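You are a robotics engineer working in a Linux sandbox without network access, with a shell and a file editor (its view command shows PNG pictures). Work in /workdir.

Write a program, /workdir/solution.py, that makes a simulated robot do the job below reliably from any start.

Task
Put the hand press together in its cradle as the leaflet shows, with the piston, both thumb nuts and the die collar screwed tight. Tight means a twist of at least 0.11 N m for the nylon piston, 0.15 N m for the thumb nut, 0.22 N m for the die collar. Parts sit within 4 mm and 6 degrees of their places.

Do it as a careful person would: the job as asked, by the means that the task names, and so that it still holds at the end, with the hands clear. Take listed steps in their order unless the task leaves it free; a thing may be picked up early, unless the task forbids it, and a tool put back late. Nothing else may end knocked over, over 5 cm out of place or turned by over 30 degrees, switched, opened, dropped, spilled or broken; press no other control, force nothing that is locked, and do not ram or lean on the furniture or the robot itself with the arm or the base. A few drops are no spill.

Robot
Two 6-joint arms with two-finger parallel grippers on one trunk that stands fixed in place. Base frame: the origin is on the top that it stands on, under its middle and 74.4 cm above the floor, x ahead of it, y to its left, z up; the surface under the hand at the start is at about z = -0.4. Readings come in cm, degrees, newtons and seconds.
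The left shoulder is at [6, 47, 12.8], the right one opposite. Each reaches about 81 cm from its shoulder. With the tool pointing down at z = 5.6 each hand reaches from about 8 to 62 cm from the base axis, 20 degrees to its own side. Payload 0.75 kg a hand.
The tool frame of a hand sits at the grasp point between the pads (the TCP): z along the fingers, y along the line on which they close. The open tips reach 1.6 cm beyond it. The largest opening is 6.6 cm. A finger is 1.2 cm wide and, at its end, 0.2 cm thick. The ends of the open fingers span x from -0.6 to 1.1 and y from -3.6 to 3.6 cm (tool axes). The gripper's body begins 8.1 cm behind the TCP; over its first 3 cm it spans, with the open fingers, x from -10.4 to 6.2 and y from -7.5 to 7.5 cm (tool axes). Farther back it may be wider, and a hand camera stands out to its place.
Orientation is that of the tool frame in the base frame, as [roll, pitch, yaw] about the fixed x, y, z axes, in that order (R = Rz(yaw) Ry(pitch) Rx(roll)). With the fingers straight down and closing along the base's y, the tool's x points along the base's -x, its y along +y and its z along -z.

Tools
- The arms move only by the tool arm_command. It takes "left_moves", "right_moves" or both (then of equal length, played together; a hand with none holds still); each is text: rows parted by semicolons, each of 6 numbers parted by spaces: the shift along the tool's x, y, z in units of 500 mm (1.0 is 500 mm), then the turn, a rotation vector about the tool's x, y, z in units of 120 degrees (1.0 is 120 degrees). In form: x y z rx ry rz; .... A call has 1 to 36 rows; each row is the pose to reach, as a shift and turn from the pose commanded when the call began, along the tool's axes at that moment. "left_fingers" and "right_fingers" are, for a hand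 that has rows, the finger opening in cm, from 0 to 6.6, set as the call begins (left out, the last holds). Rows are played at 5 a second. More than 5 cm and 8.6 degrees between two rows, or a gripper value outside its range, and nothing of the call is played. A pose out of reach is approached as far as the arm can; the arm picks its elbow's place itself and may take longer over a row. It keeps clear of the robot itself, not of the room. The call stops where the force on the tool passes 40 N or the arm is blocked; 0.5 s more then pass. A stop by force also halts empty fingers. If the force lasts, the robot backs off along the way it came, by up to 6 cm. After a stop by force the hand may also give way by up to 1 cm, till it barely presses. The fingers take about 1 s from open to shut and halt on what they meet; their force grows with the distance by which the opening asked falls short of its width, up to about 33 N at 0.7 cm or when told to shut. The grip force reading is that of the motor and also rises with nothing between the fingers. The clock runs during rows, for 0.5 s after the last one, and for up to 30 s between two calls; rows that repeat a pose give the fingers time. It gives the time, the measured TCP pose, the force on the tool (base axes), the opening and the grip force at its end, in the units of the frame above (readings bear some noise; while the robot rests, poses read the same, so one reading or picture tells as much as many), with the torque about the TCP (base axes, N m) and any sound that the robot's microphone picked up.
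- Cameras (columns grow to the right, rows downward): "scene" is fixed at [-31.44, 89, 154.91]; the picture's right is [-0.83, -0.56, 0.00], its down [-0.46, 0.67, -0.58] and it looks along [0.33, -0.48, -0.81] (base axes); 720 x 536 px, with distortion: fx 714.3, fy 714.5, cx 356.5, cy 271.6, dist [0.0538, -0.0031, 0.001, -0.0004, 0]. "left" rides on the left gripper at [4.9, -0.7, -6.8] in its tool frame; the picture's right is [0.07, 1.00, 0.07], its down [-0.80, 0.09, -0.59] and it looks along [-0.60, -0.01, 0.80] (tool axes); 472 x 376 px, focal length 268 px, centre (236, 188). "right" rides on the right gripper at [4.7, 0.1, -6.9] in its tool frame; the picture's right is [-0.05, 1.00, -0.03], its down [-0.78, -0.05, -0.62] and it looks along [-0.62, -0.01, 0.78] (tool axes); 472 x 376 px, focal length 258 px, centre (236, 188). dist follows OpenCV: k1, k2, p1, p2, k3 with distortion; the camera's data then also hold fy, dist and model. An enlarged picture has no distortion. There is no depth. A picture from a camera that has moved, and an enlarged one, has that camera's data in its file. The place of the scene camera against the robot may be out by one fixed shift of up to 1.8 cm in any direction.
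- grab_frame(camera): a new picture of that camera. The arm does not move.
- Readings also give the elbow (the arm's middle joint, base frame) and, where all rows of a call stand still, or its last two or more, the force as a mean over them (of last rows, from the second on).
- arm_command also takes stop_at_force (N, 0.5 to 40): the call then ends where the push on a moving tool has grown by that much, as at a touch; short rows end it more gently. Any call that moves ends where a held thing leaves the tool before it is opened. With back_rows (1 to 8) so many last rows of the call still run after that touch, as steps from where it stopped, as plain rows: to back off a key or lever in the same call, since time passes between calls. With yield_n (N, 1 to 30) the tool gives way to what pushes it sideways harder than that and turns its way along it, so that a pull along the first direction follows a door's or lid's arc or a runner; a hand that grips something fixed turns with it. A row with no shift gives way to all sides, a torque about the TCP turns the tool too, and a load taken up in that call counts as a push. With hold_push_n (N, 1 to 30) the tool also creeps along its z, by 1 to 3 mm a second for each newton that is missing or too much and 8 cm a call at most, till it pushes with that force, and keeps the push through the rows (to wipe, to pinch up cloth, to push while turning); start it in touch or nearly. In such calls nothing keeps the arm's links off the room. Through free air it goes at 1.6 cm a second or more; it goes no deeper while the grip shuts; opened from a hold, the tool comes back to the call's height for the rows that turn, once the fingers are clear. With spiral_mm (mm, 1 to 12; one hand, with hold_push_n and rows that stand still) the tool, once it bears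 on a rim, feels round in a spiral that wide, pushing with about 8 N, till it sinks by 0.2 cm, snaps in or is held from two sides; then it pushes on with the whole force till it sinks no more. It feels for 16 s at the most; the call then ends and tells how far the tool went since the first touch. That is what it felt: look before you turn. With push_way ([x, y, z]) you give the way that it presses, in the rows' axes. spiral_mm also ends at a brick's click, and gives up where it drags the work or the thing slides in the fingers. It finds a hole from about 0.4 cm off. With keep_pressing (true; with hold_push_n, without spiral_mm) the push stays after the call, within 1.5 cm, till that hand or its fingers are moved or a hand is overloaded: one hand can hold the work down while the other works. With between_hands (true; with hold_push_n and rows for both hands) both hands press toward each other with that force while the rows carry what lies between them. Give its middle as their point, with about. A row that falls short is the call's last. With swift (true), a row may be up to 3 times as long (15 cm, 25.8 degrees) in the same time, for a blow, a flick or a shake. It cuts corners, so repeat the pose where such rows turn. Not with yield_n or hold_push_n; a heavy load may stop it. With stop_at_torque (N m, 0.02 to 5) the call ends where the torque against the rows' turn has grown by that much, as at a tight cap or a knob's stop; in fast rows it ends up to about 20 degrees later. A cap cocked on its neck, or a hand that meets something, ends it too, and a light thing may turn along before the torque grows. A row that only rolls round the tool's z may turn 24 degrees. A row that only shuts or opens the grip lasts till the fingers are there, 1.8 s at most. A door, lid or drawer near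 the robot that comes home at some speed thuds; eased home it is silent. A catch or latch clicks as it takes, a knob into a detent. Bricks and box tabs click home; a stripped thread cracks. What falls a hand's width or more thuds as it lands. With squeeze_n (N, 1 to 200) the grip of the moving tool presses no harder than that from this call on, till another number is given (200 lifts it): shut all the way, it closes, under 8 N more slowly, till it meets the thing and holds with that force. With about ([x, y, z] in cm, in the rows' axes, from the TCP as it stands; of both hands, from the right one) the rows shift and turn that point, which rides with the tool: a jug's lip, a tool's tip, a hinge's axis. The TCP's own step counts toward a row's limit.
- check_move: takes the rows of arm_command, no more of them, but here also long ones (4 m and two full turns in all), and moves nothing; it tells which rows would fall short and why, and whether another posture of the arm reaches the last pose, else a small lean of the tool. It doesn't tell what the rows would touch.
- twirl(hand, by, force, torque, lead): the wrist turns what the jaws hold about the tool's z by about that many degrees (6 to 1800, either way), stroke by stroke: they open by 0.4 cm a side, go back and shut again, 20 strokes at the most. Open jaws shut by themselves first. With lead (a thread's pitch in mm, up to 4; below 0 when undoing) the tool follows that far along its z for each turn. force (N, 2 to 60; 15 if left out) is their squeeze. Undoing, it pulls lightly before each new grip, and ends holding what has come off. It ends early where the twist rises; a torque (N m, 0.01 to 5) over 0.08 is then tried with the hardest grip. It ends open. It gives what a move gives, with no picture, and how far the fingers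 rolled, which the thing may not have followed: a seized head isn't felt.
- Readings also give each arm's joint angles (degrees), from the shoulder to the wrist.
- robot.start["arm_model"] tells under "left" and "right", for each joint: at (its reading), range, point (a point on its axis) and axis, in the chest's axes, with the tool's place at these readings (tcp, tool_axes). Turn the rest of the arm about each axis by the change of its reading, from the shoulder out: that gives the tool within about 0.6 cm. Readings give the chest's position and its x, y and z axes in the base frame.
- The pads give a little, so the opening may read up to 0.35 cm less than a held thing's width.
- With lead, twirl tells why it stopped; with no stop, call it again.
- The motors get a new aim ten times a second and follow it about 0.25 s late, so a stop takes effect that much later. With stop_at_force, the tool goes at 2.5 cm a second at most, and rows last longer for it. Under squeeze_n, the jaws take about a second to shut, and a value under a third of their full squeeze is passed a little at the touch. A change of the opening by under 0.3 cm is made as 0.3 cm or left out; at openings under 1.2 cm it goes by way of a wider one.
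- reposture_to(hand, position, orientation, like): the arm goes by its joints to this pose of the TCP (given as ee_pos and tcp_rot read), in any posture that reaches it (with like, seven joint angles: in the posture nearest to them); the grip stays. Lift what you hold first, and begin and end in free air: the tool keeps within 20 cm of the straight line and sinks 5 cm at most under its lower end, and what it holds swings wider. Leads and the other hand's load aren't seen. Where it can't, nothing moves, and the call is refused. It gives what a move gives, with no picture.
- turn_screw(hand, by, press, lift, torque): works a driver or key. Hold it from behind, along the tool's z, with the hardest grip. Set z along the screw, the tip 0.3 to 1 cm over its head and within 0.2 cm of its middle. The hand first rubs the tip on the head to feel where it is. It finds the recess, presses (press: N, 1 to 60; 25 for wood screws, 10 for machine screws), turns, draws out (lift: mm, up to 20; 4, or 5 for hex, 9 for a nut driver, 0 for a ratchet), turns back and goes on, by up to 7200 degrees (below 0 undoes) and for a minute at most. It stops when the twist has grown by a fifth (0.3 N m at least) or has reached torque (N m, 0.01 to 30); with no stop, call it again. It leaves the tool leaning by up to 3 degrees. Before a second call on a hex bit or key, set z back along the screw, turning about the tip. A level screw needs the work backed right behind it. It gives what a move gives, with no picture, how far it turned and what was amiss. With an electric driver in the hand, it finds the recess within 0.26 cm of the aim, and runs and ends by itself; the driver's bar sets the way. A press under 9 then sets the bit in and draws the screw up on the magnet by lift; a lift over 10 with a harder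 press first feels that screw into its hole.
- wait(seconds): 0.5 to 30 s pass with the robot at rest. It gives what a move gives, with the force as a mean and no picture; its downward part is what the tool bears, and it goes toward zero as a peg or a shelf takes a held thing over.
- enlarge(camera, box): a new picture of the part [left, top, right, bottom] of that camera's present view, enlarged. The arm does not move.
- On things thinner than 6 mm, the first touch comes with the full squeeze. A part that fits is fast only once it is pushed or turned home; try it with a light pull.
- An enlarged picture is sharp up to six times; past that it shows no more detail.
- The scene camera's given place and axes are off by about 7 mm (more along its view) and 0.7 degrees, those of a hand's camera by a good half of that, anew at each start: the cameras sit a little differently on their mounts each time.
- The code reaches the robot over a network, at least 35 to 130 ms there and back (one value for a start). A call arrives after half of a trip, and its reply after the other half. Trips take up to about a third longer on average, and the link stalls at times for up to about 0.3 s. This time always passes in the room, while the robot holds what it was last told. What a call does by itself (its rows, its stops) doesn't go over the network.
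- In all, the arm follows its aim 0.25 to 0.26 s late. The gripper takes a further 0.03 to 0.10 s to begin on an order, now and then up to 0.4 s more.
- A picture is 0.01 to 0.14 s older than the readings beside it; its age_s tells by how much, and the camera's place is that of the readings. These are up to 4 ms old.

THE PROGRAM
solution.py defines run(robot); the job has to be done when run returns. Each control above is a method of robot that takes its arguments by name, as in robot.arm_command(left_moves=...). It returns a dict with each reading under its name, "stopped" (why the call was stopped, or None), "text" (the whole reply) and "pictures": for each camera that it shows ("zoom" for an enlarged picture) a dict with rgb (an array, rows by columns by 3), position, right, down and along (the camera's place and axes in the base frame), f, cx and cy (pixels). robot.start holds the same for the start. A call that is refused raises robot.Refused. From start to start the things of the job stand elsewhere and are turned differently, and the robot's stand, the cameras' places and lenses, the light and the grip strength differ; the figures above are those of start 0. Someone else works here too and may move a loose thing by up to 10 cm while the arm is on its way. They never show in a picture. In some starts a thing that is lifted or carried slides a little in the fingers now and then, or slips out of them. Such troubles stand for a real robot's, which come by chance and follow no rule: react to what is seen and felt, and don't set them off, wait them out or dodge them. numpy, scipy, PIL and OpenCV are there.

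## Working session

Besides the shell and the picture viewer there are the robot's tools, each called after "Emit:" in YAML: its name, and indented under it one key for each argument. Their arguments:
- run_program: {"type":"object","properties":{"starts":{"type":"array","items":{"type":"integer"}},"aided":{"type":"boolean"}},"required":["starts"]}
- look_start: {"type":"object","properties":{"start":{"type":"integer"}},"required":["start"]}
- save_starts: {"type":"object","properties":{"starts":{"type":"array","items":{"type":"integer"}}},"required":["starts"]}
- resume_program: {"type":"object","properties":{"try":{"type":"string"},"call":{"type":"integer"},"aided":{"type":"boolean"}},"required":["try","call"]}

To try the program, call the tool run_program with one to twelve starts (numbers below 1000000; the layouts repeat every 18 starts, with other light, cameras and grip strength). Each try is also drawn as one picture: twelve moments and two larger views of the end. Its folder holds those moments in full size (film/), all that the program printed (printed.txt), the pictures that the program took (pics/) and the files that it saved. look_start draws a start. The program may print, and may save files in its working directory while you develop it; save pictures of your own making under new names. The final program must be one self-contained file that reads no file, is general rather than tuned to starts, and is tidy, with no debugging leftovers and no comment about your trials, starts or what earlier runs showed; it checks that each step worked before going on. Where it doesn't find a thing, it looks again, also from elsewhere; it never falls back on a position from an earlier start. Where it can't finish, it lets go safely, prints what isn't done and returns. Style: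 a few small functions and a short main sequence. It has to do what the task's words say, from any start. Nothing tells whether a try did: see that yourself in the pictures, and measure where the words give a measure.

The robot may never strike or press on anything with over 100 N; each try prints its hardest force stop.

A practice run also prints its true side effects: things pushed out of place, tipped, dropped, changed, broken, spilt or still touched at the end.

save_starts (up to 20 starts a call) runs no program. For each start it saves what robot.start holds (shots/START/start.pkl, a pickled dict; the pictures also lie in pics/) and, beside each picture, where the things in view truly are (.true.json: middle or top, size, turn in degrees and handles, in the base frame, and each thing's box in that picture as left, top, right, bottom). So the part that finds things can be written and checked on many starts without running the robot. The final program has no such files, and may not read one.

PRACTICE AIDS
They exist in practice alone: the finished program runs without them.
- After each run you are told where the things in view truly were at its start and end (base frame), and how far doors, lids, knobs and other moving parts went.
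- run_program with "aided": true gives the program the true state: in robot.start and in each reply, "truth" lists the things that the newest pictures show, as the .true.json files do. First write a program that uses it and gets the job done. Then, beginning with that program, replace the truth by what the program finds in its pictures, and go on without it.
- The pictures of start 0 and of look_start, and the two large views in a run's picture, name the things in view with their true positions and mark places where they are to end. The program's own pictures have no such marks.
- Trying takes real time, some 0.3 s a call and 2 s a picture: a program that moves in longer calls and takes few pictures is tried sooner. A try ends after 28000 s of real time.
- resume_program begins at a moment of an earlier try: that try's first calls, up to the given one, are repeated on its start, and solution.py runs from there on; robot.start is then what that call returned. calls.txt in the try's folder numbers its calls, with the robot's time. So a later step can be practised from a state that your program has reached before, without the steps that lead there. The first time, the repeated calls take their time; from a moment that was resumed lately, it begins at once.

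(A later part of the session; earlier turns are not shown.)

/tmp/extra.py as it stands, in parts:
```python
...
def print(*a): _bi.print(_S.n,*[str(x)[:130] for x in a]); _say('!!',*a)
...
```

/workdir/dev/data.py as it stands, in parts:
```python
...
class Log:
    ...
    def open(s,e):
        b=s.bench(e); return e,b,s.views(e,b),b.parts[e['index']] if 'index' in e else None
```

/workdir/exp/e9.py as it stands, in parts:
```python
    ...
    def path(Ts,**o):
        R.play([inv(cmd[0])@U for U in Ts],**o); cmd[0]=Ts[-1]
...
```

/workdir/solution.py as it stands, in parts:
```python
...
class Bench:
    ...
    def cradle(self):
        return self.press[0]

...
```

Emit:
run_program:
  starts: [336,337,338,339,340,341]

```text
start 336: the program ran to its end; ended at 2588 s after 2061 calls; force stops 0; side effects: none; picture: runs/059_start336/film.png
truly, at the start (base frame, cm): pale press bar middle [26.5, 42.9, 3.2], turned -103.0 degrees; brass barrel middle [45.9, -25.6, 3.7], turned 96.0 degrees; dark press bar middle [37.6, 40.9, 2.6], turned 73.0 degrees; steel die middle [30.3, -21.2, 1.3], turned -36.0 degrees; nylon piston middle [26.0, -31.4, 1.6], turned -142.0 degrees; thumb nut middle [28.7, -24.4, 1.3], turned -19.0 degrees; thumb nut middle [37.8, -40.9, 1.3], turned 124.0 degrees; die collar middle [28.8, -44.6, 1.0], turned 64.0 degrees; press cradle middle [32.9, 1.7, 4.4], turned -107.0 degrees; brass parts board middle [36.6, -31.6, 0.9], turned -91.0 degrees; ribbed bar board middle [31.3, 41.8, 0.9], turned -103.0 degrees; hand press leaflet middle [61.1, 5.2, 13.0], turned -91.0 degrees
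truly, at the end (base frame, cm): pale press bar middle [32.9, 1.8, 5.2], turned -107.0 degrees; brass barrel middle [32.9, 1.8, 9.7], turned 74.0 degrees; dark press bar middle [32.9, 1.8, 7.6], turned -107.0 degrees; steel die middle [32.9, 1.8, 13.1], turned -81.0 degrees; thumb nut middle [34.3, 6.5, 9.0], turned -85.0 degrees; thumb nut middle [31.5, -3.0, 9.0], turned 77.0 degrees; die collar middle [32.9, 1.8, 12.7], turned 2.0 degrees; ribbed bar board middle [31.3, 41.8, 0.9], turned -103.0 degrees; brass parts board middle [36.6, -31.6, 0.9], turned -91.0 degrees
nut: the nut was not where it was expected
The press is put together.

start 337: the program ran to its end; ended at 2833 s after 2214 calls; force stops 0; side effects: none; picture: runs/059_start337/film.png
truly, at the start (base frame, cm): pale press bar middle [36.6, 40.7, 3.2], turned -111.0 degrees; brass barrel middle [41.4, -23.0, 3.7], turned -89.0 degrees; dark press bar middle [45.7, 40.3, 2.6], turned 84.0 degrees; steel die middle [19.2, -28.2, 0.7], turned 73.0 degrees; nylon piston middle [33.0, -18.1, 2.0], turned -144.0 degrees; thumb nut middle [24.2, -20.9, 1.4], turned -156.0 degrees; thumb nut middle [18.0, -36.9, 0.7], turned 151.0 degrees; die collar middle [28.4, -33.6, 1.5], turned 108.0 degrees; press cradle middle [33.6, 3.3, 4.4], turned -124.0 degrees; hand press leaflet middle [59.2, -3.6, 13.2], turned -101.0 degrees; brass parts board middle [31.9, -27.3, 1.1], turned -96.0 degrees; ribbed bar board middle [40.8, 40.7, 1.0], turned -96.0 degrees
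truly, at the end (base frame, cm): pale press bar middle [33.7, 3.5, 5.2], turned 56.0 degrees; brass barrel middle [33.8, 3.5, 9.6], turned 57.0 degrees; dark press bar middle [33.7, 3.5, 7.5], turned -124.0 degrees; steel die middle [33.8, 3.5, 12.8], turned -146.0 degrees; thumb nut middle [31.2, -0.5, 8.8], turned -16.0 degrees; thumb nut middle [36.4, 7.6, 8.8], turned -160.0 degrees; die collar middle [33.8, 3.5, 12.5], turned 70.0 degrees; ribbed bar board middle [40.8, 40.7, 1.0], turned -96.0 degrees; brass parts board middle [31.9, -27.3, 1.1], turned -96.0 degrees
die: the die was not where it was expected
The press is put together.

start 338: the program ran to its end; ended at 2358 s after 1920 calls; force stops 0; side effects: none; picture: runs/059_start338/film.png
truly, at the start (base frame, cm): pale press bar middle [15.4, 21.0, 2.5], turned 101.0 degrees; brass barrel middle [44.5, -38.6, 3.3], turned 102.0 degrees; dark press bar middle [24.0, 22.7, 1.9], turned 98.0 degrees; steel die middle [39.5, -54.9, 0.9], turned -54.0 degrees; nylon piston middle [43.6, -50.3, 1.6], turned -122.0 degrees; thumb nut middle [32.3, -56.8, 0.9], turned -126.0 degrees; thumb nut middle [32.6, -36.6, 0.9], turned -5.0 degrees; die collar middle [23.9, -36.6, 0.6], turned -58.0 degrees; press cradle middle [25.4, -14.9, 4.0], turned -79.0 degrees; hand press leaflet middle [54.4, -6.5, 12.6], turned -79.0 degrees; ribbed bar board middle [19.1, 21.8, 0.3], turned -79.0 degrees; brass parts board middle [36.4, -46.0, 0.5], turned -77.0 degrees
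truly, at the end (base frame, cm): pale press bar middle [25.4, -15.0, 4.8], turned -79.0 degrees; brass barrel middle [25.4, -15.1, 9.4], turned 99.0 degrees; dark press bar middle [25.4, -15.1, 7.2], turned 100.0 degrees; steel die middle [25.4, -15.1, 12.7], turned 18.0 degrees; thumb nut middle [26.2, -20.0, 8.6], turned 34.0 degrees; thumb nut middle [24.6, -10.2, 8.6], turned 121.0 degrees; die collar middle [25.4, -15.1, 12.4], turned 61.0 degrees; brass parts board middle [36.4, -46.0, 0.5], turned -77.0 degrees; ribbed bar board middle [19.1, 21.8, 0.3], turned -79.0 degrees; press cradle middle [25.4, -14.9, 4.0], turned -79.0 degrees
The press is put together.

start 339: the program ran to its end; ended at 2162 s after 1769 calls; force stops 0; side effects: none; picture: runs/059_start339/film.png
truly, at the start (base frame, cm): pale press bar middle [27.2, 32.0, 2.3], turned 97.0 degrees; brass barrel middle [37.9, -40.8, 3.3], turned 110.0 degrees; dark press bar middle [35.3, 33.3, 1.6], turned 97.0 degrees; steel die middle [42.9, -31.1, 0.7], turned -115.0 degrees; nylon piston middle [25.7, -39.7, 1.4], turned -21.0 degrees; thumb nut middle [24.0, -30.5, 0.7], turned 22.0 degrees; thumb nut middle [42.4, -36.2, 0.7], turned -94.0 degrees; die collar middle [24.6, -48.4, 0.7], turned -168.0 degrees; press cradle middle [28.9, -5.1, 4.0], turned -87.0 degrees; brass parts board middle [32.2, -42.7, 0.3], turned -91.0 degrees; hand press leaflet middle [59.2, 1.5, 12.3], turned -97.0 degrees; ribbed bar board middle [32.3, 32.4, 0.0], turned -78.0 degrees
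truly, at the end (base frame, cm): pale press bar middle [29.0, -5.1, 4.9], turned 92.0 degrees; brass barrel middle [29.0, -5.1, 9.8], turned -89.0 degrees; dark press bar middle [29.0, -5.1, 7.4], turned 92.0 degrees; steel die middle [28.9, -5.1, 13.3], turned -76.0 degrees; thumb nut middle [29.1, -10.5, 8.9], turned 172.0 degrees; thumb nut middle [28.8, 0.2, 8.9], turned 56.0 degrees; die collar middle [29.0, -5.1, 13.0], turned 73.0 degrees; brass parts board middle [32.0, -42.7, 0.3], turned -91.0 degrees; ribbed bar board middle [32.3, 32.4, 0.0], turned -78.0 degrees
The press is put together.

start 340: the program ran to its end; ended at 2705 s after 2063 calls; force stops 0; side effects: none; picture: runs/059_start340/film.png
truly, at the start (base frame, cm): pale press bar middle [28.3, 48.1, 2.8], turned -122.0 degrees; brass barrel middle [36.2, -19.5, 3.4], turned -157.0 degrees; dark press bar middle [37.5, 43.9, 2.2], turned -124.0 degrees; steel die middle [29.4, -14.3, 1.1], turned -55.0 degrees; nylon piston middle [19.9, -30.1, 1.7], turned 72.0 degrees; thumb nut middle [25.5, -46.4, 0.4], turned -1.0 degrees; thumb nut middle [19.6, -16.8, 1.1], turned 64.0 degrees; press cradle middle [28.3, 6.6, 4.1], turned -97.0 degrees; hand press leaflet middle [58.2, -0.5, 12.9], turned -91.0 degrees; ribbed bar board middle [32.9, 46.0, 0.6], turned -115.0 degrees; brass parts board middle [28.4, -24.6, 0.7], turned -93.0 degrees
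truly, at the end (base frame, cm): pale press bar middle [28.3, 6.7, 4.9], turned 83.0 degrees; brass barrel middle [28.3, 6.7, 9.3], turned -97.0 degrees; dark press bar middle [28.3, 6.7, 7.2], turned 83.0 degrees; steel die middle [28.3, 6.7, 12.5], turned -41.0 degrees; thumb nut middle [28.9, 11.5, 8.5], turned 5.0 degrees; thumb nut middle [27.7, 1.9, 8.5], turned 169.0 degrees; die collar middle [28.3, 6.7, 12.2], turned -35.0 degrees; ribbed bar board middle [32.9, 46.0, 0.6], turned -115.0 degrees; brass parts board middle [28.3, -24.8, 0.7], turned -93.0 degrees; press cradle middle [28.3, 6.6, 4.1], turned -97.0 degrees
The press is put together.

start 341: the program ran to its end; ended at 3399 s after 2462 calls; force stops 0; side effects: none; picture: runs/059_start341/film.png
truly, at the start (base frame, cm): pale press bar middle [33.5, 44.5, 2.5], turned -75.0 degrees; brass barrel middle [32.9, -17.4, 3.2], turned 46.0 degrees; dark press bar middle [42.0, 47.0, 1.9], turned 88.0 degrees; steel die middle [17.3, -31.4, 0.8], turned 93.0 degrees; nylon piston middle [31.2, -33.8, 1.4], turned 80.0 degrees; thumb nut middle [23.0, -21.4, 0.8], turned 178.0 degrees; thumb nut middle [13.3, -13.4, 0.0], turned -81.0 degrees; die collar middle [23.5, -33.1, 0.8], turned -106.0 degrees; hand press leaflet middle [54.4, -5.0, 12.5], turned -104.0 degrees; press cradle middle [27.0, 8.6, 3.9], turned -115.0 degrees; brass parts board middle [23.4, -24.5, 0.4], turned -98.0 degrees; ribbed bar board middle [37.7, 45.6, 0.3], turned -89.0 degrees
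truly, at the end (base frame, cm): pale press bar middle [27.0, 8.5, 4.8], turned -115.0 degrees; brass barrel middle [27.0, 8.6, 9.4], turned 66.0 degrees; dark press bar middle [27.0, 8.6, 7.2], turned -115.0 degrees; steel die middle [27.0, 8.6, 12.8], turned 66.0 degrees; thumb nut middle [29.1, 13.2, 8.6], turned 8.0 degrees; thumb nut middle [24.9, 4.0, 8.6], turned 153.0 degrees; die collar middle [27.0, 8.6, 12.4], turned 123.0 degrees; ribbed bar board middle [37.7, 45.6, 0.3], turned -89.0 degrees; brass parts board middle [23.4, -24.8, 0.4], turned -99.0 degrees; press cradle middle [27.0, 8.6, 3.9], turned -115.0 degrees
The press is put together.
```

```bash
cd /workdir && cmp solution.py dev/solution_058.py && cat > dev/endcheck.py <<'E'
import numpy as np
# start: cradle(x,y,z,yaw), pale(x,y,z,yaw), barrel, dark, die, nut, nut, collar   (true end values from the replies; cradle from the start where it is hidden at the end)
R={
330:[(29.9,-17.3,3.6,-80),(29.9,-17.3,4.5,100),(29.9,-17.4,8.9,-82),(29.9,-17.4,6.8,-80),(29.9,-17.4,12.2),(29.2,-12.5,8.2),(30.6,-22.2,8.2),(29.9,-17.4,11.9)],
331:[(29.3,-1.8,4.7,-89),(29.3,-1.8,5.6,91),(29.3,-1.9,10.3,92),(29.3,-1.8,8.1,-89),(29.3,-1.8,13.7),(29.5,-7.0,9.5),(29.1,3.3,9.5),(29.3,-1.9,13.4)],
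332:[(25.0,8.2,4.6,-87),(25.0,8.0,5.4,-87),(25.0,8.0,9.9,92),(25.0,8.0,7.8,93),(25.0,8.0,13.2),(24.8,12.9,9.1),(25.2,3.0,9.1),(25.0,8.0,12.9)],
333:[(23.3,3.6,3.8,-93),(23.4,3.5,4.7,-93),(23.4,3.6,9.2,85),(23.3,3.6,7.1,86),(23.3,3.7,12.6),(23.8,8.6,8.5),(23.0,-1.4,8.5),(23.4,3.6,12.3)],
334:[(29.5,11.2,3.9,-87),(29.5,11.2,4.8,-87),(29.5,11.3,9.2,92),(29.5,11.3,7.1,93),(29.5,11.3,12.5),(29.3,16.2,8.5),(29.6,6.4,8.5),(29.5,11.3,12.2)],
335:[(26.7,-2.2,4.6,-87),(26.7,-2.3,5.6,-87),(26.7,-2.2,10.4,92),(26.7,-2.2,8.1,93),(26.7,-2.2,14.0),(26.9,-7.5,9.6),(26.5,3.1,9.6),(26.7,-2.2,13.6)],
336:[(32.9,1.7,4.4,-107),(32.9,1.8,5.2,-107),(32.9,1.8,9.7,74),(32.9,1.8,7.6,-107),(32.9,1.8,13.1),(34.3,6.5,9.0),(31.5,-3.0,9.0),(32.9,1.8,12.7)],
337:[(33.6,3.3,4.4,-124),(33.7,3.5,5.2,56),(33.8,3.5,9.6,57),(33.7,3.5,7.5,-124),(33.8,3.5,12.8),(31.2,-0.5,8.8),(36.4,7.6,8.8),(33.8,3.5,12.5)],
338:[(25.4,-14.9,4.0,-79),(25.4,-15.0,4.8,-79),(25.4,-15.1,9.4,99),(25.4,-15.1,7.2,100),(25.4,-15.1,12.7),(26.2,-20.0,8.6),(24.6,-10.2,8.6),(25.4,-15.1,12.4)],
339:[(28.9,-5.1,4.0,-87),(29.0,-5.1,4.9,92),(29.0,-5.1,9.8,-89),(29.0,-5.1,7.4,92),(28.9,-5.1,13.3),(29.1,-10.5,8.9),(28.8,0.2,8.9),(29.0,-5.1,13.0)],
340:[(28.3,6.6,4.1,-97),(28.3,6.7,4.9,83),(28.3,6.7,9.3,-97),(28.3,6.7,7.2,83),(28.3,6.7,12.5),(28.9,11.5,8.5),(27.7,1.9,8.5),(28.3,6.7,12.2)],
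341:[(27.0,8.6,3.9,-115),(27.0,8.5,4.8,-115),(27.0,8.6,9.4,66),(27.0,8.6,7.2,-115),(27.0,8.6,12.8),(29.1,13.2,8.6),(24.9,4.0,8.6),(27.0,8.6,12.4)],
}
import sys,os
if os.path.exists('/workdir/dev/endmore.py'): exec(open('/workdir/dev/endmore.py').read())
H=np.array([.9,5.4,3.2,8.7,4.6,4.6,8.3])
for k,(c,*p) in R.items():
    s=np.hypot(p[4][0]-p[5][0],p[4][1]-p[5][1])/9.8      # size from the studs' spacing, independent of heights
    dz=np.array([q[2]-c[2] for q in p])-H*s
    xy=max(np.hypot(q[0]-c[0],q[1]-c[1]) for q in (p[0],p[1],p[2],p[3],p[6]))
    yaw=max(abs((q[3]-c[3]+90)%180-90) for q in p[:3])
    print(k,'size %.3f'%s,'dz',dz.round(2),'max xy %.2f'%xy,'max turn',yaw)
E
python3 dev/endcheck.py; grep -n "left the tool\|stopped\|thud\|crack" runs/058_start330/calls.txt | head; ls runs/058_start330/film; ls runs/058_start330/pics | wc -l
```

```text
330 size 1.000 dz [-0.  -0.1 -0.  -0.1 -0.  -0.  -0. ] max xy 0.10 max turn 2
331 size 1.052 dz [-0.05 -0.08  0.03 -0.15 -0.04 -0.04 -0.03] max xy 0.10 max turn 1
332 size 1.011 dz [-0.11 -0.16 -0.04 -0.2  -0.15 -0.15 -0.09] max xy 0.20 max turn 1
333 size 1.024 dz [-0.02 -0.13  0.02 -0.11 -0.01 -0.01  0.  ] max xy 0.14 max turn 2
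334 size 1.000 dz [-0.  -0.1 -0.  -0.1 -0.  -0.  -0. ] max xy 0.10 max turn 1
335 size 1.082 dz [ 0.03 -0.04  0.04 -0.02  0.02  0.02  0.02] max xy 0.10 max turn 1
336 size 1.011 dz [-0.11 -0.16 -0.03 -0.09 -0.05 -0.05 -0.09] max xy 0.10 max turn 1
337 size 0.982 dz [-0.08 -0.1  -0.04 -0.15 -0.12 -0.12 -0.05] max xy 0.28 max turn 1
338 size 1.013 dz [-0.11 -0.07 -0.04 -0.12 -0.06 -0.06 -0.01] max xy 0.20 max turn 2
339 size 1.092 dz [-0.08 -0.1  -0.1  -0.2  -0.12 -0.12 -0.07] max xy 0.10 max turn 2
340 size 0.987 dz [-0.09 -0.13 -0.06 -0.19 -0.14 -0.14 -0.09] max xy 0.10 max turn 0
341 size 1.032 dz [-0.03 -0.07 -0.   -0.08 -0.05 -0.05 -0.07] max xy 0.10 max turn 1
00_0s.png
01_47s.png
02_117s.png
03_229s.png
04_358s.png
05_555s.png
06_850s.png
07_1048s.png
08_1288s.png
09_1585s.png
10_2168s.png
11_2447s.png
1732
```

View /workdir/runs/058_start330/film.png

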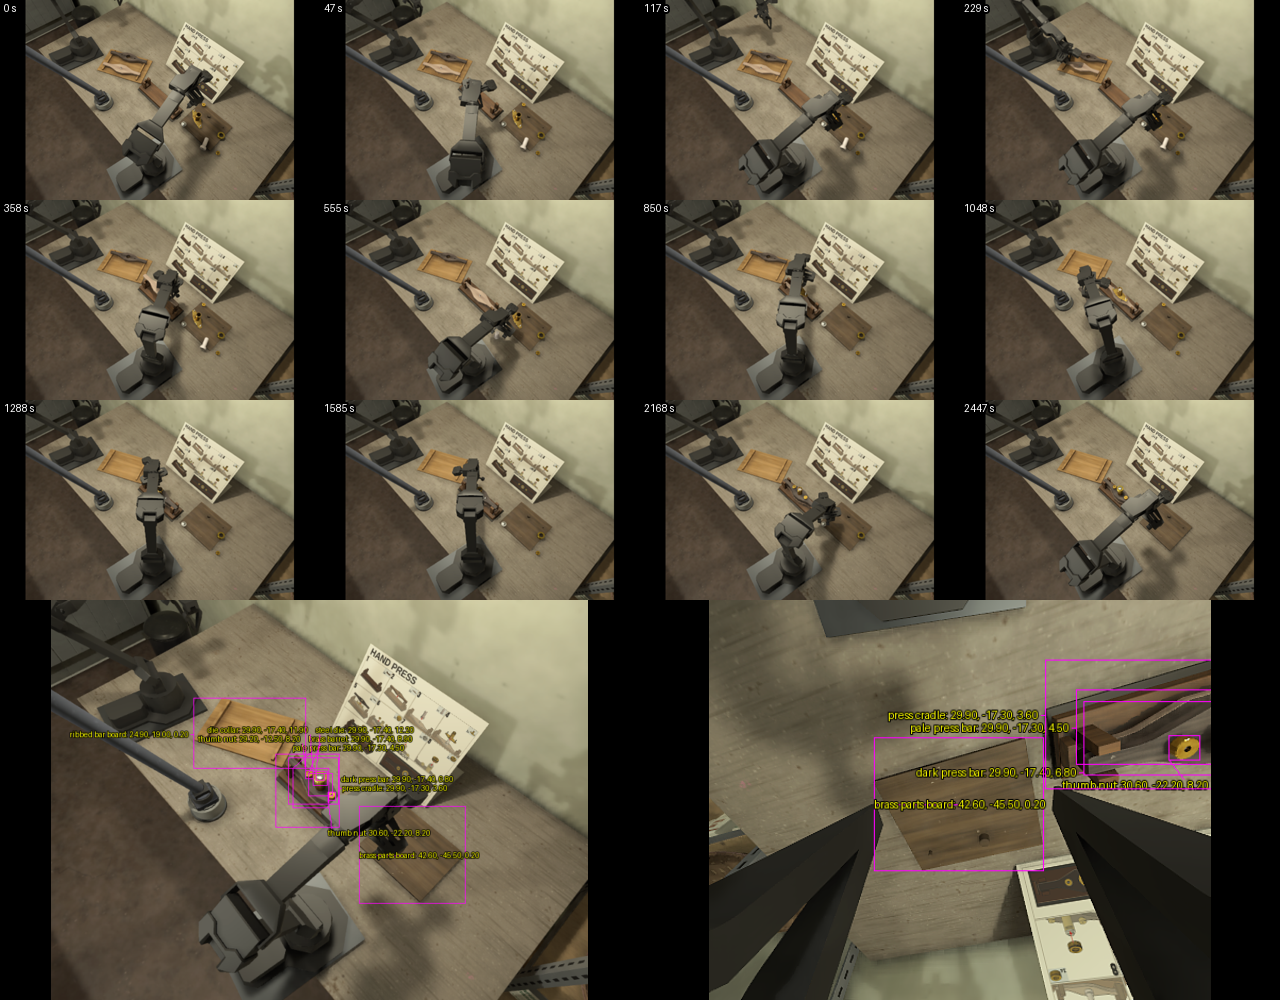

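Emit:
run_program:
  starts: [342,343,344,345,346,347]

```text
start 342: the program ran to its end; ended at 2538 s after 2063 calls; force stops 0; side effects: none; picture: runs/060_start342/film.png
truly, at the start (base frame, cm): pale press bar middle [28.2, 40.1, 3.0], turned 90.0 degrees; brass barrel middle [44.0, -22.4, 3.2], turned -86.0 degrees; dark press bar middle [37.1, 38.8, 2.3], turned -90.0 degrees; steel die middle [24.0, -32.3, 1.1], turned -36.0 degrees; nylon piston middle [38.6, -38.0, 1.7], turned 60.0 degrees; thumb nut middle [32.4, -30.2, 1.1], turned 130.0 degrees; thumb nut middle [26.9, -25.8, 1.1], turned -135.0 degrees; die collar middle [29.5, -43.7, 1.2], turned -104.0 degrees; press cradle middle [28.6, -1.7, 4.1], turned -90.0 degrees; brass parts board middle [34.2, -33.4, 0.7], turned -80.0 degrees; hand press leaflet middle [62.0, -9.2, 12.9], turned -95.0 degrees; ribbed bar board middle [32.0, 39.4, 0.7], turned -97.0 degrees
truly, at the end (base frame, cm): pale press bar middle [28.5, -1.7, 5.0], turned 90.0 degrees; brass barrel middle [28.6, -1.7, 9.5], turned -91.0 degrees; dark press bar middle [28.6, -1.7, 7.3], turned -90.0 degrees; steel die middle [28.6, -1.6, 12.8], turned -22.0 degrees; thumb nut middle [28.6, 3.2, 8.7], turned -135.0 degrees; thumb nut middle [28.5, -6.6, 8.7], turned -36.0 degrees; die collar middle [28.6, -1.7, 12.4], turned 173.0 degrees; ribbed bar board middle [32.0, 39.4, 0.7], turned -97.0 degrees; brass parts board middle [34.2, -33.4, 0.7], turned -80.0 degrees
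barrel: the fingers did not get round the barrel
nut: the nut was not where it was expected
die: the die sits too awkwardly in the hand
The press is put together.

start 343: the program ran to its end; ended at 3119 s after 2393 calls; force stops 0; side effects: none; picture: runs/060_start343/film.png
truly, at the start (base frame, cm): pale press bar middle [30.8, 41.9, 3.0], turned 75.0 degrees; brass barrel middle [37.7, -17.8, 4.1], turned 38.0 degrees; dark press bar middle [40.7, 35.6, 2.4], turned 77.0 degrees; steel die middle [25.2, -34.8, 1.5], turned 40.0 degrees; nylon piston middle [31.3, -35.2, 2.2], turned -142.0 degrees; thumb nut middle [20.8, -24.5, 1.5], turned 76.0 degrees; thumb nut middle [19.1, -34.0, 1.5], turned 139.0 degrees; die collar middle [38.8, -35.4, 1.4], turned 57.0 degrees; press cradle middle [26.0, 4.4, 4.8], turned -98.0 degrees; brass parts board middle [28.4, -28.3, 1.1], turned -98.0 degrees; hand press leaflet middle [59.5, 3.4, 13.1], turned -101.0 degrees; ribbed bar board middle [36.4, 39.1, 0.8], turned -116.0 degrees
truly, at the end (base frame, cm): pale press bar middle [26.0, 4.2, 5.7], turned -98.0 degrees; brass barrel middle [26.0, 4.1, 10.5], turned -99.0 degrees; dark press bar middle [26.0, 4.1, 8.2], turned 82.0 degrees; steel die middle [26.0, 4.1, 14.1], turned -120.0 degrees; thumb nut middle [25.2, -1.1, 9.7], turned 47.0 degrees; thumb nut middle [26.9, 9.4, 9.7], turned 6.0 degrees; die collar middle [26.0, 4.1, 13.8], turned -38.0 degrees; ribbed bar board middle [36.4, 39.1, 0.8], turned -116.0 degrees; brass parts board middle [28.4, -28.3, 1.1], turned -98.0 degrees
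The press is put together.

start 344: the program ran to its end; ended at 2576 s after 2068 calls; force stops 0; side effects: none; picture: runs/060_start344/film.png
truly, at the start (base frame, cm): pale press bar middle [16.9, 24.3, 3.2], turned 78.0 degrees; brass barrel middle [43.5, -33.6, 3.8], turned -54.0 degrees; dark press bar middle [26.9, 21.6, 2.5], turned 73.0 degrees; steel die middle [49.5, -56.7, 0.7], turned 147.0 degrees; nylon piston middle [43.0, -50.7, 2.1], turned -71.0 degrees; thumb nut middle [27.6, -34.4, 0.7], turned -27.0 degrees; thumb nut middle [49.1, -44.9, 1.4], turned -118.0 degrees; die collar middle [34.3, -42.9, 1.5], turned -64.0 degrees; press cradle middle [26.8, -14.7, 4.5], turned -81.0 degrees; brass parts board middle [40.8, -43.5, 1.1], turned -82.0 degrees; ribbed bar board middle [21.4, 21.5, 0.9], turned -105.0 degrees; hand press leaflet middle [58.6, -4.2, 13.2], turned -86.0 degrees
truly, at the end (base frame, cm): pale press bar middle [26.8, -14.6, 5.3], turned 99.0 degrees; brass barrel middle [26.9, -14.6, 9.8], turned -82.0 degrees; dark press bar middle [26.8, -14.6, 7.7], turned 99.0 degrees; steel die middle [26.8, -14.7, 13.1], turned -64.0 degrees; thumb nut middle [26.2, -9.7, 9.1], turned 48.0 degrees; thumb nut middle [27.5, -19.5, 9.1], turned 13.0 degrees; die collar middle [26.9, -14.6, 12.8], turned -96.0 degrees; brass parts board middle [40.8, -43.5, 1.1], turned -82.0 degrees; ribbed bar board middle [21.4, 21.5, 0.9], turned -105.0 degrees; press cradle middle [26.8, -14.7, 4.5], turned -81.0 degrees
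die: the right arm was stopped: stopped in row 5 (right hand): the held thing left the tool; the commanded pose is now the measured one
die: the right arm was stopped: stopped in row 1 (right hand): the held thing left the tool; the commanded pose is now the measured one
The press is put together.

start 345: the program ran to its end; ended at 2286 s after 1920 calls; force stops 0; side effects: none; picture: runs/060_start345/film.png
truly, at the start (base frame, cm): pale press bar middle [22.8, 28.0, 2.9], turned 84.0 degrees; brass barrel middle [44.8, -48.2, 3.6], turned 96.0 degrees; dark press bar middle [33.3, 26.8, 2.3], turned 66.0 degrees; steel die middle [26.7, -42.0, 1.2], turned 116.0 degrees; nylon piston middle [30.2, -33.6, 1.9], turned -28.0 degrees; thumb nut middle [33.4, -40.7, 1.2], turned 132.0 degrees; thumb nut middle [36.3, -32.2, 1.2], turned 148.0 degrees; die collar middle [46.6, -34.6, 1.0], turned -124.0 degrees; press cradle middle [32.7, -10.6, 4.3], turned -93.0 degrees; ribbed bar board middle [28.1, 27.4, 0.7], turned -96.0 degrees; brass parts board middle [35.8, -41.6, 0.9], turned -83.0 degrees; hand press leaflet middle [64.0, -5.2, 13.0], turned -89.0 degrees
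truly, at the end (base frame, cm): pale press bar middle [32.7, -10.5, 5.2], turned 87.0 degrees; brass barrel middle [32.7, -10.6, 9.7], turned 86.0 degrees; dark press bar middle [32.7, -10.6, 7.5], turned 87.0 degrees; steel die middle [32.6, -10.5, 13.0], turned 126.0 degrees; thumb nut middle [32.4, -15.5, 8.9], turned -58.0 degrees; thumb nut middle [33.0, -5.6, 8.9], turned -110.0 degrees; die collar middle [32.7, -10.6, 12.7], turned 61.0 degrees; brass parts board middle [35.5, -41.6, 0.9], turned -84.0 degrees; ribbed bar board middle [28.1, 27.4, 0.7], turned -96.0 degrees; press cradle middle [32.7, -10.6, 4.3], turned -93.0 degrees
The press is put together.

start 346: the program ran to its end; ended at 2506 s after 1954 calls; force stops 0; side effects: none; picture: runs/060_start346/film.png
truly, at the start (base frame, cm): pale press bar middle [22.8, 17.0, 3.2], turned 103.0 degrees; brass barrel middle [43.5, -46.8, 3.8], turned -25.0 degrees; dark press bar middle [33.6, 19.2, 2.6], turned 107.0 degrees; steel die middle [50.2, -51.9, 1.5], turned 25.0 degrees; nylon piston middle [34.8, -55.8, 2.1], turned 0.0 degrees; thumb nut middle [42.7, -36.8, 0.7], turned -74.0 degrees; thumb nut middle [40.2, -56.0, 1.5], turned -118.0 degrees; die collar middle [55.6, -56.7, 1.5], turned -145.0 degrees; press cradle middle [30.8, -20.8, 4.4], turned -75.0 degrees; ribbed bar board middle [27.7, 18.1, 1.0], turned -77.0 degrees; brass parts board middle [42.7, -55.4, 1.1], turned -45.0 degrees; hand press leaflet middle [61.3, -11.6, 13.2], turned -78.0 degrees
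truly, at the end (base frame, cm): pale press bar middle [30.8, -20.7, 5.3], turned 105.0 degrees; brass barrel middle [30.8, -20.6, 9.7], turned -77.0 degrees; dark press bar middle [30.8, -20.6, 7.6], turned 104.0 degrees; steel die middle [30.8, -20.6, 12.9], turned 90.0 degrees; thumb nut middle [31.9, -25.4, 8.9], turned -170.0 degrees; die collar middle [30.8, -20.6, 12.6], turned 81.0 degrees; brass parts board middle [42.7, -55.4, 1.1], turned -45.0 degrees; press cradle middle [30.8, -20.8, 4.4], turned -75.0 degrees; ribbed bar board middle [27.7, 18.1, 1.0], turned -77.0 degrees
The press is put together.

start 347: the program ran to its end; ended at 3436 s after 2610 calls; force stops 0; side effects: none; picture: runs/060_start347/film.png
truly, at the start (base frame, cm): pale press bar middle [26.3, 48.0, 2.7], turned 96.0 degrees; brass barrel middle [31.7, -29.6, 3.7], turned -5.0 degrees; dark press bar middle [35.9, 46.5, 2.0], turned 90.0 degrees; steel die middle [35.4, -13.6, 1.1], turned -171.0 degrees; nylon piston middle [44.3, -33.2, 1.5], turned 28.0 degrees; thumb nut middle [27.4, -13.5, 1.1], turned 152.0 degrees; thumb nut middle [42.2, -14.4, 1.1], turned 48.0 degrees; die collar middle [44.1, -18.1, 1.2], turned -113.0 degrees; press cradle middle [25.7, 9.9, 4.4], turned -87.0 degrees; brass parts board middle [34.8, -23.6, 0.7], turned -99.0 degrees; hand press leaflet middle [59.7, 4.1, 12.8], turned -91.0 degrees; ribbed bar board middle [30.4, 47.4, 0.5], turned -99.0 degrees
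truly, at the end (base frame, cm): pale press bar middle [11.5, 9.3, 0.8], turned 99.0 degrees; brass barrel middle [31.7, -29.6, 3.7], turned -5.0 degrees; dark press bar middle [35.9, 46.5, 2.0], turned 90.0 degrees; steel die middle [35.4, -13.6, 1.1], turned -171.0 degrees; nylon piston middle [44.3, -33.2, 1.5], turned 28.0 degrees; thumb nut middle [27.4, -13.5, 1.1], turned 152.0 degrees; ribbed bar board middle [30.4, 47.4, 0.5], turned -99.0 degrees; brass parts board middle [34.8, -23.6, 0.7], turned -99.0 degrees; pink food colour bottle middle [48.2, -73.9, 40.2], turned -87.0 degrees; press cradle middle [25.9, 7.6, 4.4], turned -88.0 degrees
pale bar: the pale bar sits too awkwardly in the hand
pale bar: the left arm was stopped: stopped in row 6 (left hand): the held thing left the tool; the commanded pose is now the measured one
pale bar: the pale bar has moved
pale bar: the pale bar was not where it was expected
pale bar: the left arm was stopped: stopped in row 6 (left hand): the held thing left the tool; the commanded pose is now the measured one
pale bar: the pale bar was not where it was expected
pale bar: the left arm was stopped: stopped in row 4 (left hand): the held thing left the tool; the commanded pose is now the measured one
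pale bar: the pale bar was not where it was expected
pale bar: the pale bar does not go on
pale bar: the pale bar does not go on
pale bar: the pale bar does not go on
pale bar: the pale bar sits too awkwardly in the hand
pale bar: the pale bar does not go on
pale bar: the pale bar does not go on
pale bar: the pale bar does not go on
Stopped, as the pale bar could not be fitted. Not fitted: dark bar, pale bar, barrel, piston, collar, nut, nut, die.
```

View /workdir/runs/060_start347/film.png

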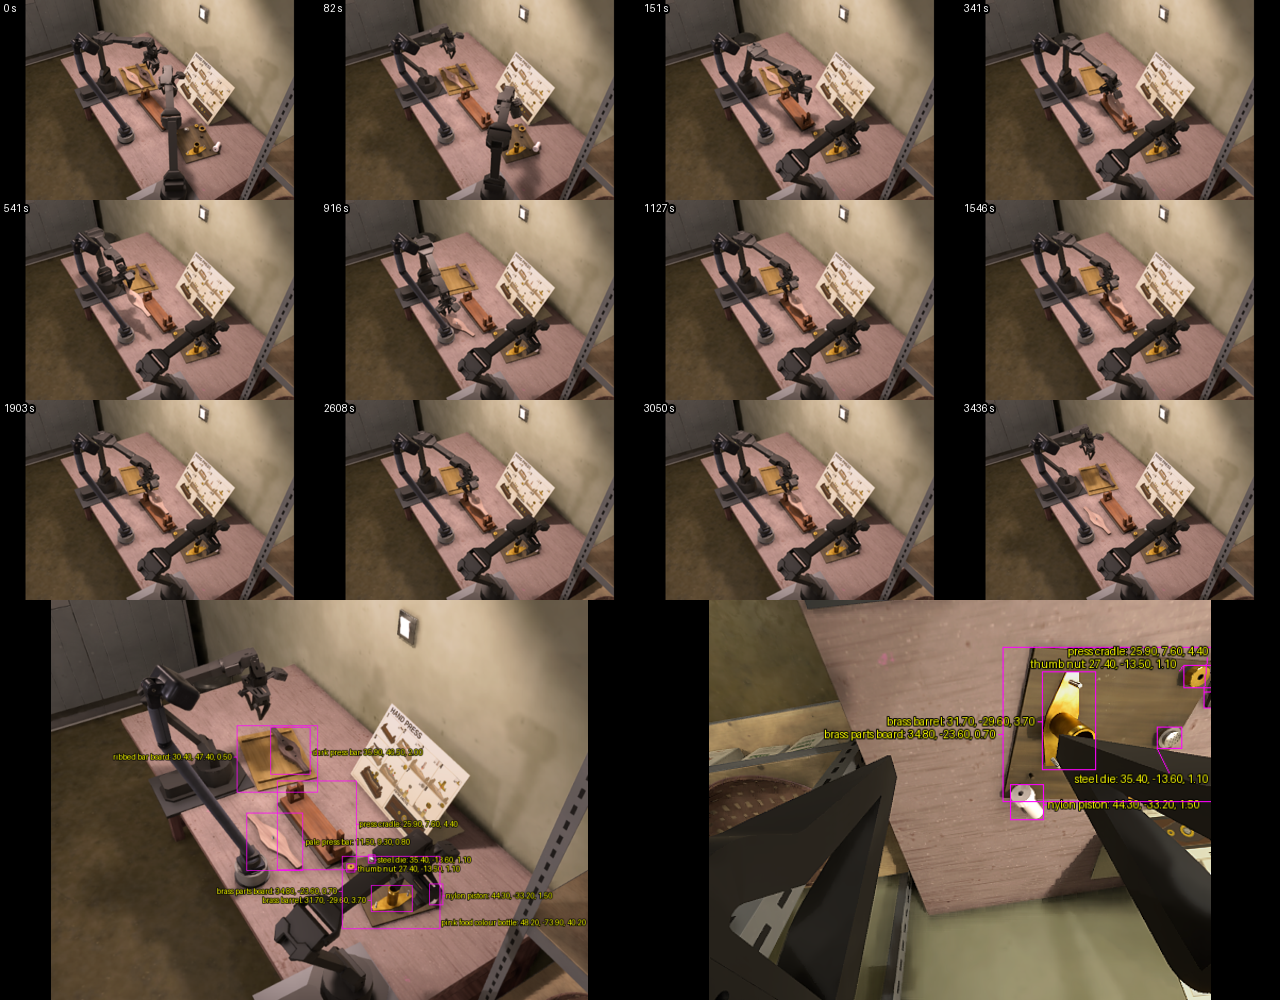

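View /workdir/runs/060_start346/film.png

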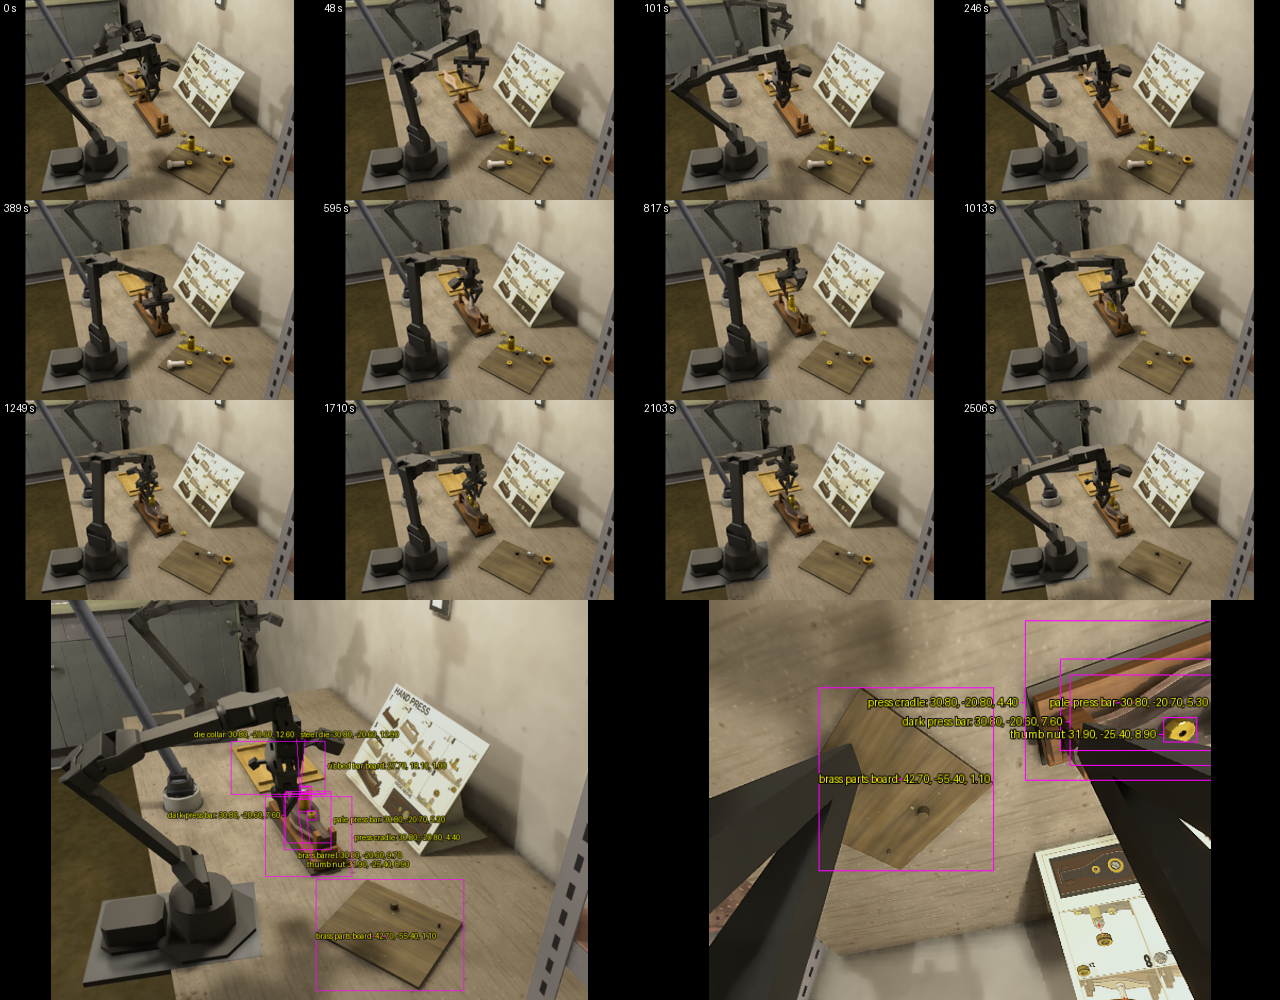

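```bash
cd /workdir; cat dev/trace.py; cat dev/p.sh; ls runs/060_start347/pics | wc -l; ls runs/060_start347/pics | sed -n '230,300p' | grep png | tr '\n' ' '
```

```text
# ---- development tracing (appended to the build; not part of the final program)
import pickle as _pk, time as _time, os as _os, types as _types, traceback as _tb
np.set_printoptions(precision=2,suppress=True,linewidth=220)
_S=_types.SimpleNamespace(n=0,t=0,k=0,bench=None,truth=[],t0=_time.time(),robot=None)
def _v6(T): return np.r_[T[:3,3],rotvec(T)]
import builtins as _bi, fcntl as _fc, ctypes as _ct, gc as _gc
def _say(*a): _bi.print('%4d %5.0f'%(_S.n,_S.t),*a,flush=True,file=open('trace.txt','a'))
def print(*a): _bi.print(_S.n,*[str(x)[:130] for x in a]); _say('!!',*a)
def _lock():
    if not _S.lock: _S.lock=open('/tmp/lock%d'%(_os.getpid()%2),'w'); _fc.flock(_S.lock,_fc.LOCK_EX)
def _unlock():
    _gc.collect(); _ct.CDLL('libc.so.6').malloc_trim(0)
    if _S.lock: _S.lock.close(); _S.lock=None
_S.lock=None; cv2.setNumThreads(1)
class _Proxy:
    def __init__(s,r,start=None): s._r=r; s.start=start or r.start; s.Refused=r.Refused
    def __getattr__(s,name):
        def call(**k):
            r=getattr(s._r,name)(**k); _S.n+=1; _S.t=r.get('t',_S.t)
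            if r.get('truth'): _S.truth=r['truth']
            x=[l for l in r['text'].split('\n') if any(w in l.lower() for w in('sound','heard','short','reach','thud','crack','click'))]
            if name=='arm_command':
                side='left' if 'left_moves' in k else 'right'; rows=k[side+'_moves'].split(';')
                _dump('call',n=_S.n,t=_S.t,side=side,rows=len(rows),last=np.array(rows[-1].split(),float)*[50,50,50,120,120,120],opts={a:b for a,b in k.items() if 'moves' not in a},
                      where=[f.name for f in _tb.extract_stack()[:-2] if f.name not in('_','<lambda>')][-4:],reply={a:b for a,b in r.items() if a.startswith(side) or a=='stopped'})
            if x and name not in('enlarge','check_move'): _say('      TEXT',' | '.join(x)[:200])
            return r
        return call
_WORD={'pale bar':'pale','dark bar':'dark','barrel':'barrel','die':'steel','piston':'piston','nut':'nut','collar':'collar','cradle':'cradle'}
def _true(th):
    ts=[t for t in _S.truth if _WORD.get(th.name,'?') in t['name']]
    if not ts: return ''
    t=min(ts,key=lambda t:norm(th.middle-t['centre'])); return 'true d%s tilt %s yaw %s'%(np.round(th.middle-t['centre'],1),t['tilt'],t['yaw'])
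def _pack(v):
    return dict(side=v.arm.side,jpg=cv2.imencode('.jpg',v.rgb,[cv2.IMWRITE_JPEG_QUALITY,96,cv2.IMWRITE_JPEG_SAMPLING_FACTOR,cv2.IMWRITE_JPEG_SAMPLING_FACTOR_444])[1],**{k:getattr(v,k) for k in('joints','opening','read','lens')})
def _state():
    b=_S.bench; f=lambda L:[(t.name,t.pose.copy(),t.size,t.match) for t in L]
    return dict(n=_S.n,t=_S.t,errors=[a.errors for a in b.arms],table=b.table,fixtures=f(b.fixtures),parts=f(b.parts),press=[b.parts.index(p) for p in b.press],
                active=b.active and b.arms.index(b.active),loads=[(a.load and b.parts.index(a.load),a.held) for a in b.arms],truth=_S.truth)
_LOG=[0,0]
def _dump(kind,**d):
    blob=_pk.dumps(dict(kind=kind,**d)); _LOG[1]+=len(blob)
    if _LOG[1]>30e6: _LOG[:]=_LOG[0]+1,len(blob)
    open('log%d.pkl'%_LOG[0],'ab').write(blob)
def _wrap(name):
    def deco(f):
        old=globals()[name]; globals()[name]=lambda *a,**k:f(old,*a,**k)
    return deco
_view_of=Arm.view_of
def _vo(arm,th): _S.view=_view_of(arm,th); return _S.view
Arm.view_of=_vo
@_wrap('scan')
def _(old,b,*a):
    _S.bench=b; v=old(b,*a); _dump('scan',views=[_pack(x) for x in v],state=_state()); _say('scan',len(v)); _unlock(); _lock(); return v
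@_wrap('survey')
def _(old,b):
    _S.bench=b
    if _RESUME:
        st=_RESUME; _S.n=st['n']; b.table=st['table']; b.fixtures,b.parts=([Thing(*a) for a in st[k]] for k in('fixtures','parts')); b.press=[b.parts[k] for k in st['press']]
        b.active=None if st['active'] is None else b.arms[st['active']]
        for a,e,(l,h) in zip(b.arms,st['errors'],st['loads']): a.errors=e; a.take(_S.now); a.load=None if l is None else b.parts[l]; a.held=h
        return
    old(b); _unlock(); _say('survey table %.2f size %.3f real %.0f'%(b.table,b.parts[0].size,_time.time()-_S.t0),' | '.join('%s %.2f (%.0f,%.0f) t%.0f'%(t.name[:4],t.match,*t.middle[:2],tilt(t.pose)) for t in b.parts+b.fixtures[2:]))
@_wrap('measured')
def _(old,b,th,views,*a):
    st=_state(); r=old(b,th,views,*a); _dump('measured',views=[_pack(x) for x in views],state=st,index=b.parts.index(th),result=(r.pose,r.match))
    _S.seen=r
    if _S.quiet: return r
    _say('   see',b.active.side[0],th.name,len(views),'m%.2f'%r.match,'at',r.middle,'moved',r.middle-th.middle,'tilt %.1f'%tilt(r.pose),_true(r)); return r
@_wrap('check_load')
def _(old,*a):
    arm=a[-1]; st=_state(); h=arm.held; r=old(*a); _dump('load',views=[_pack(_S.view)],state=st,index=_S.bench.parts.index(arm.load),result=(arm.load.pose,arm.load.match))
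    _say('   hand',arm.load.name,'m%.2f'%arm.load.match,'open %.2f'%(arm.opening-width(arm.load)),'shift',apply(arm.held,arm.load.shape.middle)-apply(h,arm.load.shape.middle),'turn',np.round(rotvec(arm.held@inv(h)),1),_true(arm.load)); return r
@_wrap('home_in')
def _(old,arm,T,tip,*a):
    n=_S.n; r=old(arm,T,tip,*a); _say('   home',_S.n-n-2,apply(arm.tool,tip)-apply(T,tip),np.round(rotvec(arm.tool@inv(T)),1),'elbow %.0f'%arm.joints[2]); return r
@_wrap('sink')
def _(old,arm,d,*a,**k):
    T=arm.tool; r=old(arm,d,*a,**k); _say('   sink %.2f'%d,r,arm.tool[:3,3]-T[:3,3],'push %.0f'%arm.push); return r
@_wrap('pick')
def _(old,b,arm,part,G):
    _say(' pick',arm.side,part.name,'lean %.0f'%(180-tilt(G)),'strain %.1f'%strain(b,arm,part,part.pose,G)); return old(b,arm,part,G)
@_wrap('set_down')
def _(old,b,arm,*a):
    p=arm.load; old(b,arm,*a); _say(' set down',p.name,p.middle)
@_wrap('lower')
def _(old,b,arm,step,*a):
    r=old(b,arm,step,*a); _say(' lower',step.part.name,r,'height %.2f'%step.height()); return r
@_wrap('tighten')
def _(old,arm,need):
    tw=[]; roll=arm.roll
    def r(*a,**k): roll(*a,**k); tw.append(arm.twist)
    arm.roll=r
    try: res=old(arm,need)
    finally: del arm.roll
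    _say(' tighten %.2f'%res,np.array(tw)); return res
@_wrap('finish')
def _(old,b,step):
    r=old(b,step); T=inv(step.seats()[0])@step.part.pose; _say(' finish',step.part.name,r,T[:3,3],'tilt %.1f yaw %.1f'%(tilt(T),wrapped(heading(T[:3,0]),180))); return r
for _n in('screw','press_home'):
    @_wrap(_n)
    def _(old,b,arm,step):
        T=inv(step.seats()[0])@step.part.pose; _say(' begun',step.part.name,T[:3,3],'tilt %.1f yaw %.1f'%(tilt(T),wrapped(heading(T[:3,0]),180))); return old(b,arm,step)
@_wrap('empty_hands')
def _(old,b):
    _dump('state',state=_state()); _say('attempt'); _S.tries+=1
    if _S.tries>_TRIES: raise SystemError('dev abort')
    return old(b)
@_wrap('seek')
def _(old,b,th,*a,**k):
    old(b,th,*a,**k); _unlock(); _say(' seek',th.name,th.middle,'tilt %.0f'%tilt(th.pose),'m%.2f'%_S.found.match,_S.found.middle,_true(th))
@_wrap('search')
def _(old,*a):
    _S.found=old(*a); return _S.found
@_wrap('stir')
def _(old,arm,*a):
    T=arm.tool; old(arm,*a); _say('   stir',arm.tool[:3,3]-T[:3,3],'push %.0f'%arm.push)
@_wrap('follow_thread')
def _(old,b,arm,step,h):
    _S.quiet=True
    try: return old(b,arm,step,h)
    finally:
        _S.quiet=False; p=step.part.hold[1]; _say('      stroke h%.2f m%.2f'%(h,_S.seen.match),_S.seen.outer(p),apply(inv(arm.tool),_S.seen.outer(p)),'w%.0f'%arm.wrist)
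_S.quiet=False
@_wrap('attempt')
def _(old,b,step):
    if _S.step is not step:
        if _S.k>=_STEPS: raise SystemError('dev stop')
        _S.step=step; _S.tries=0; _S.k+=1; _say('=====',step.part.name,'real %.0f'%(_time.time()-_S.t0))
    return old(b,step)
_S.step=None
@_wrap('straighten')
def _(old,b,arm,p,t):
    y=skew(b,p)[2]; old(b,arm,p,t); _say(' straighten',p.name,'%.1f -> %.1f'%(y,skew(b,p)[2]))
@_wrap('shared_marks')
def _(old,v):
    r=old(v); _say('marks',len(r)); return r
def _events(folder):
    import glob
    for f in sorted(glob.glob(folder+'/log*.pkl')):
        with open(f,'rb') as h:
            while h.peek(1): yield _pk.load(h)
_run=run; _RESUME=None; _STEPS=99; _TRIES=6; _S.tries=0; _FROM=None
def run(robot):
    global _RESUME
    start=None
    if _FROM:
        ev=[e for e in _events('/workdir/runs/'+_FROM[0]) if e['kind'] in('start','state','measured')]; start=ev[0]['start']; _RESUME=[e['state'] for e in ev[1:] if e['state']['n']==_FROM[1]][-1]
        _S.now=robot.wait(seconds=.5); _RESUME['n']+=1
    p=_Proxy(robot,start); _dump('start',start=p.start)
    try: _run(p)
    except SystemError: print('DEV ABORT')
    except Exception: _tb.print_exc()
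    import resource; print('end real %.0f cpu %.0f rss %.0f'%(_time.time()-_S.t0,_time.process_time(),resource.getrusage(0).ru_maxrss/1e3))
#!/bin/bash
# p.sh run from to   (compact printed log by call number)
f=$(ls /workdir/runs/$1*/trace.txt 2>/dev/null || ls /workdir/runs/$1*/printed.txt)
awk -v a=${2:-0} -v b=${3:-99999} '{if($1+0>0)n=$1+0; if(n>=a&&n<=b)print}' $f | sed 's/ true d/ d/; s/  */ /g; s/\[ /[/g; s/ \]/]/g; s/-0\. /0 /g; s/\b0\././g; s/; the commanded pose.*//' | cut -c1-${W:-150}
2782
1076_zoom.png 1083_zoom.png 1084_zoom.png 1085_zoom.png 1086_zoom.png 108_zoom.png 1094_zoom.png 1095_zoom.png 1096_zoom.png 1097_zoom.png 109_zoom.png 1101_zoom.png 1102_zoom.png 1103_zoom.png 1104_zoom.png 1105_zoom.png 1106_zoom.png 1107_zoom.png 1108_zoom.png 110_zoom.png 1115_zoom.png 1116_zoom.png 1117_zoom.png 1118_zoom.png 111_zoom.png 1125_zoom.png 1126_zoom.png 1127_zoom.png 1128_zoom.png 1132_zoom.png 1133_zoom.png 1134_zoom.png 1135_zoom.png 1136_zoom.png 1137_zoom.png 1138_zoom.png 
```

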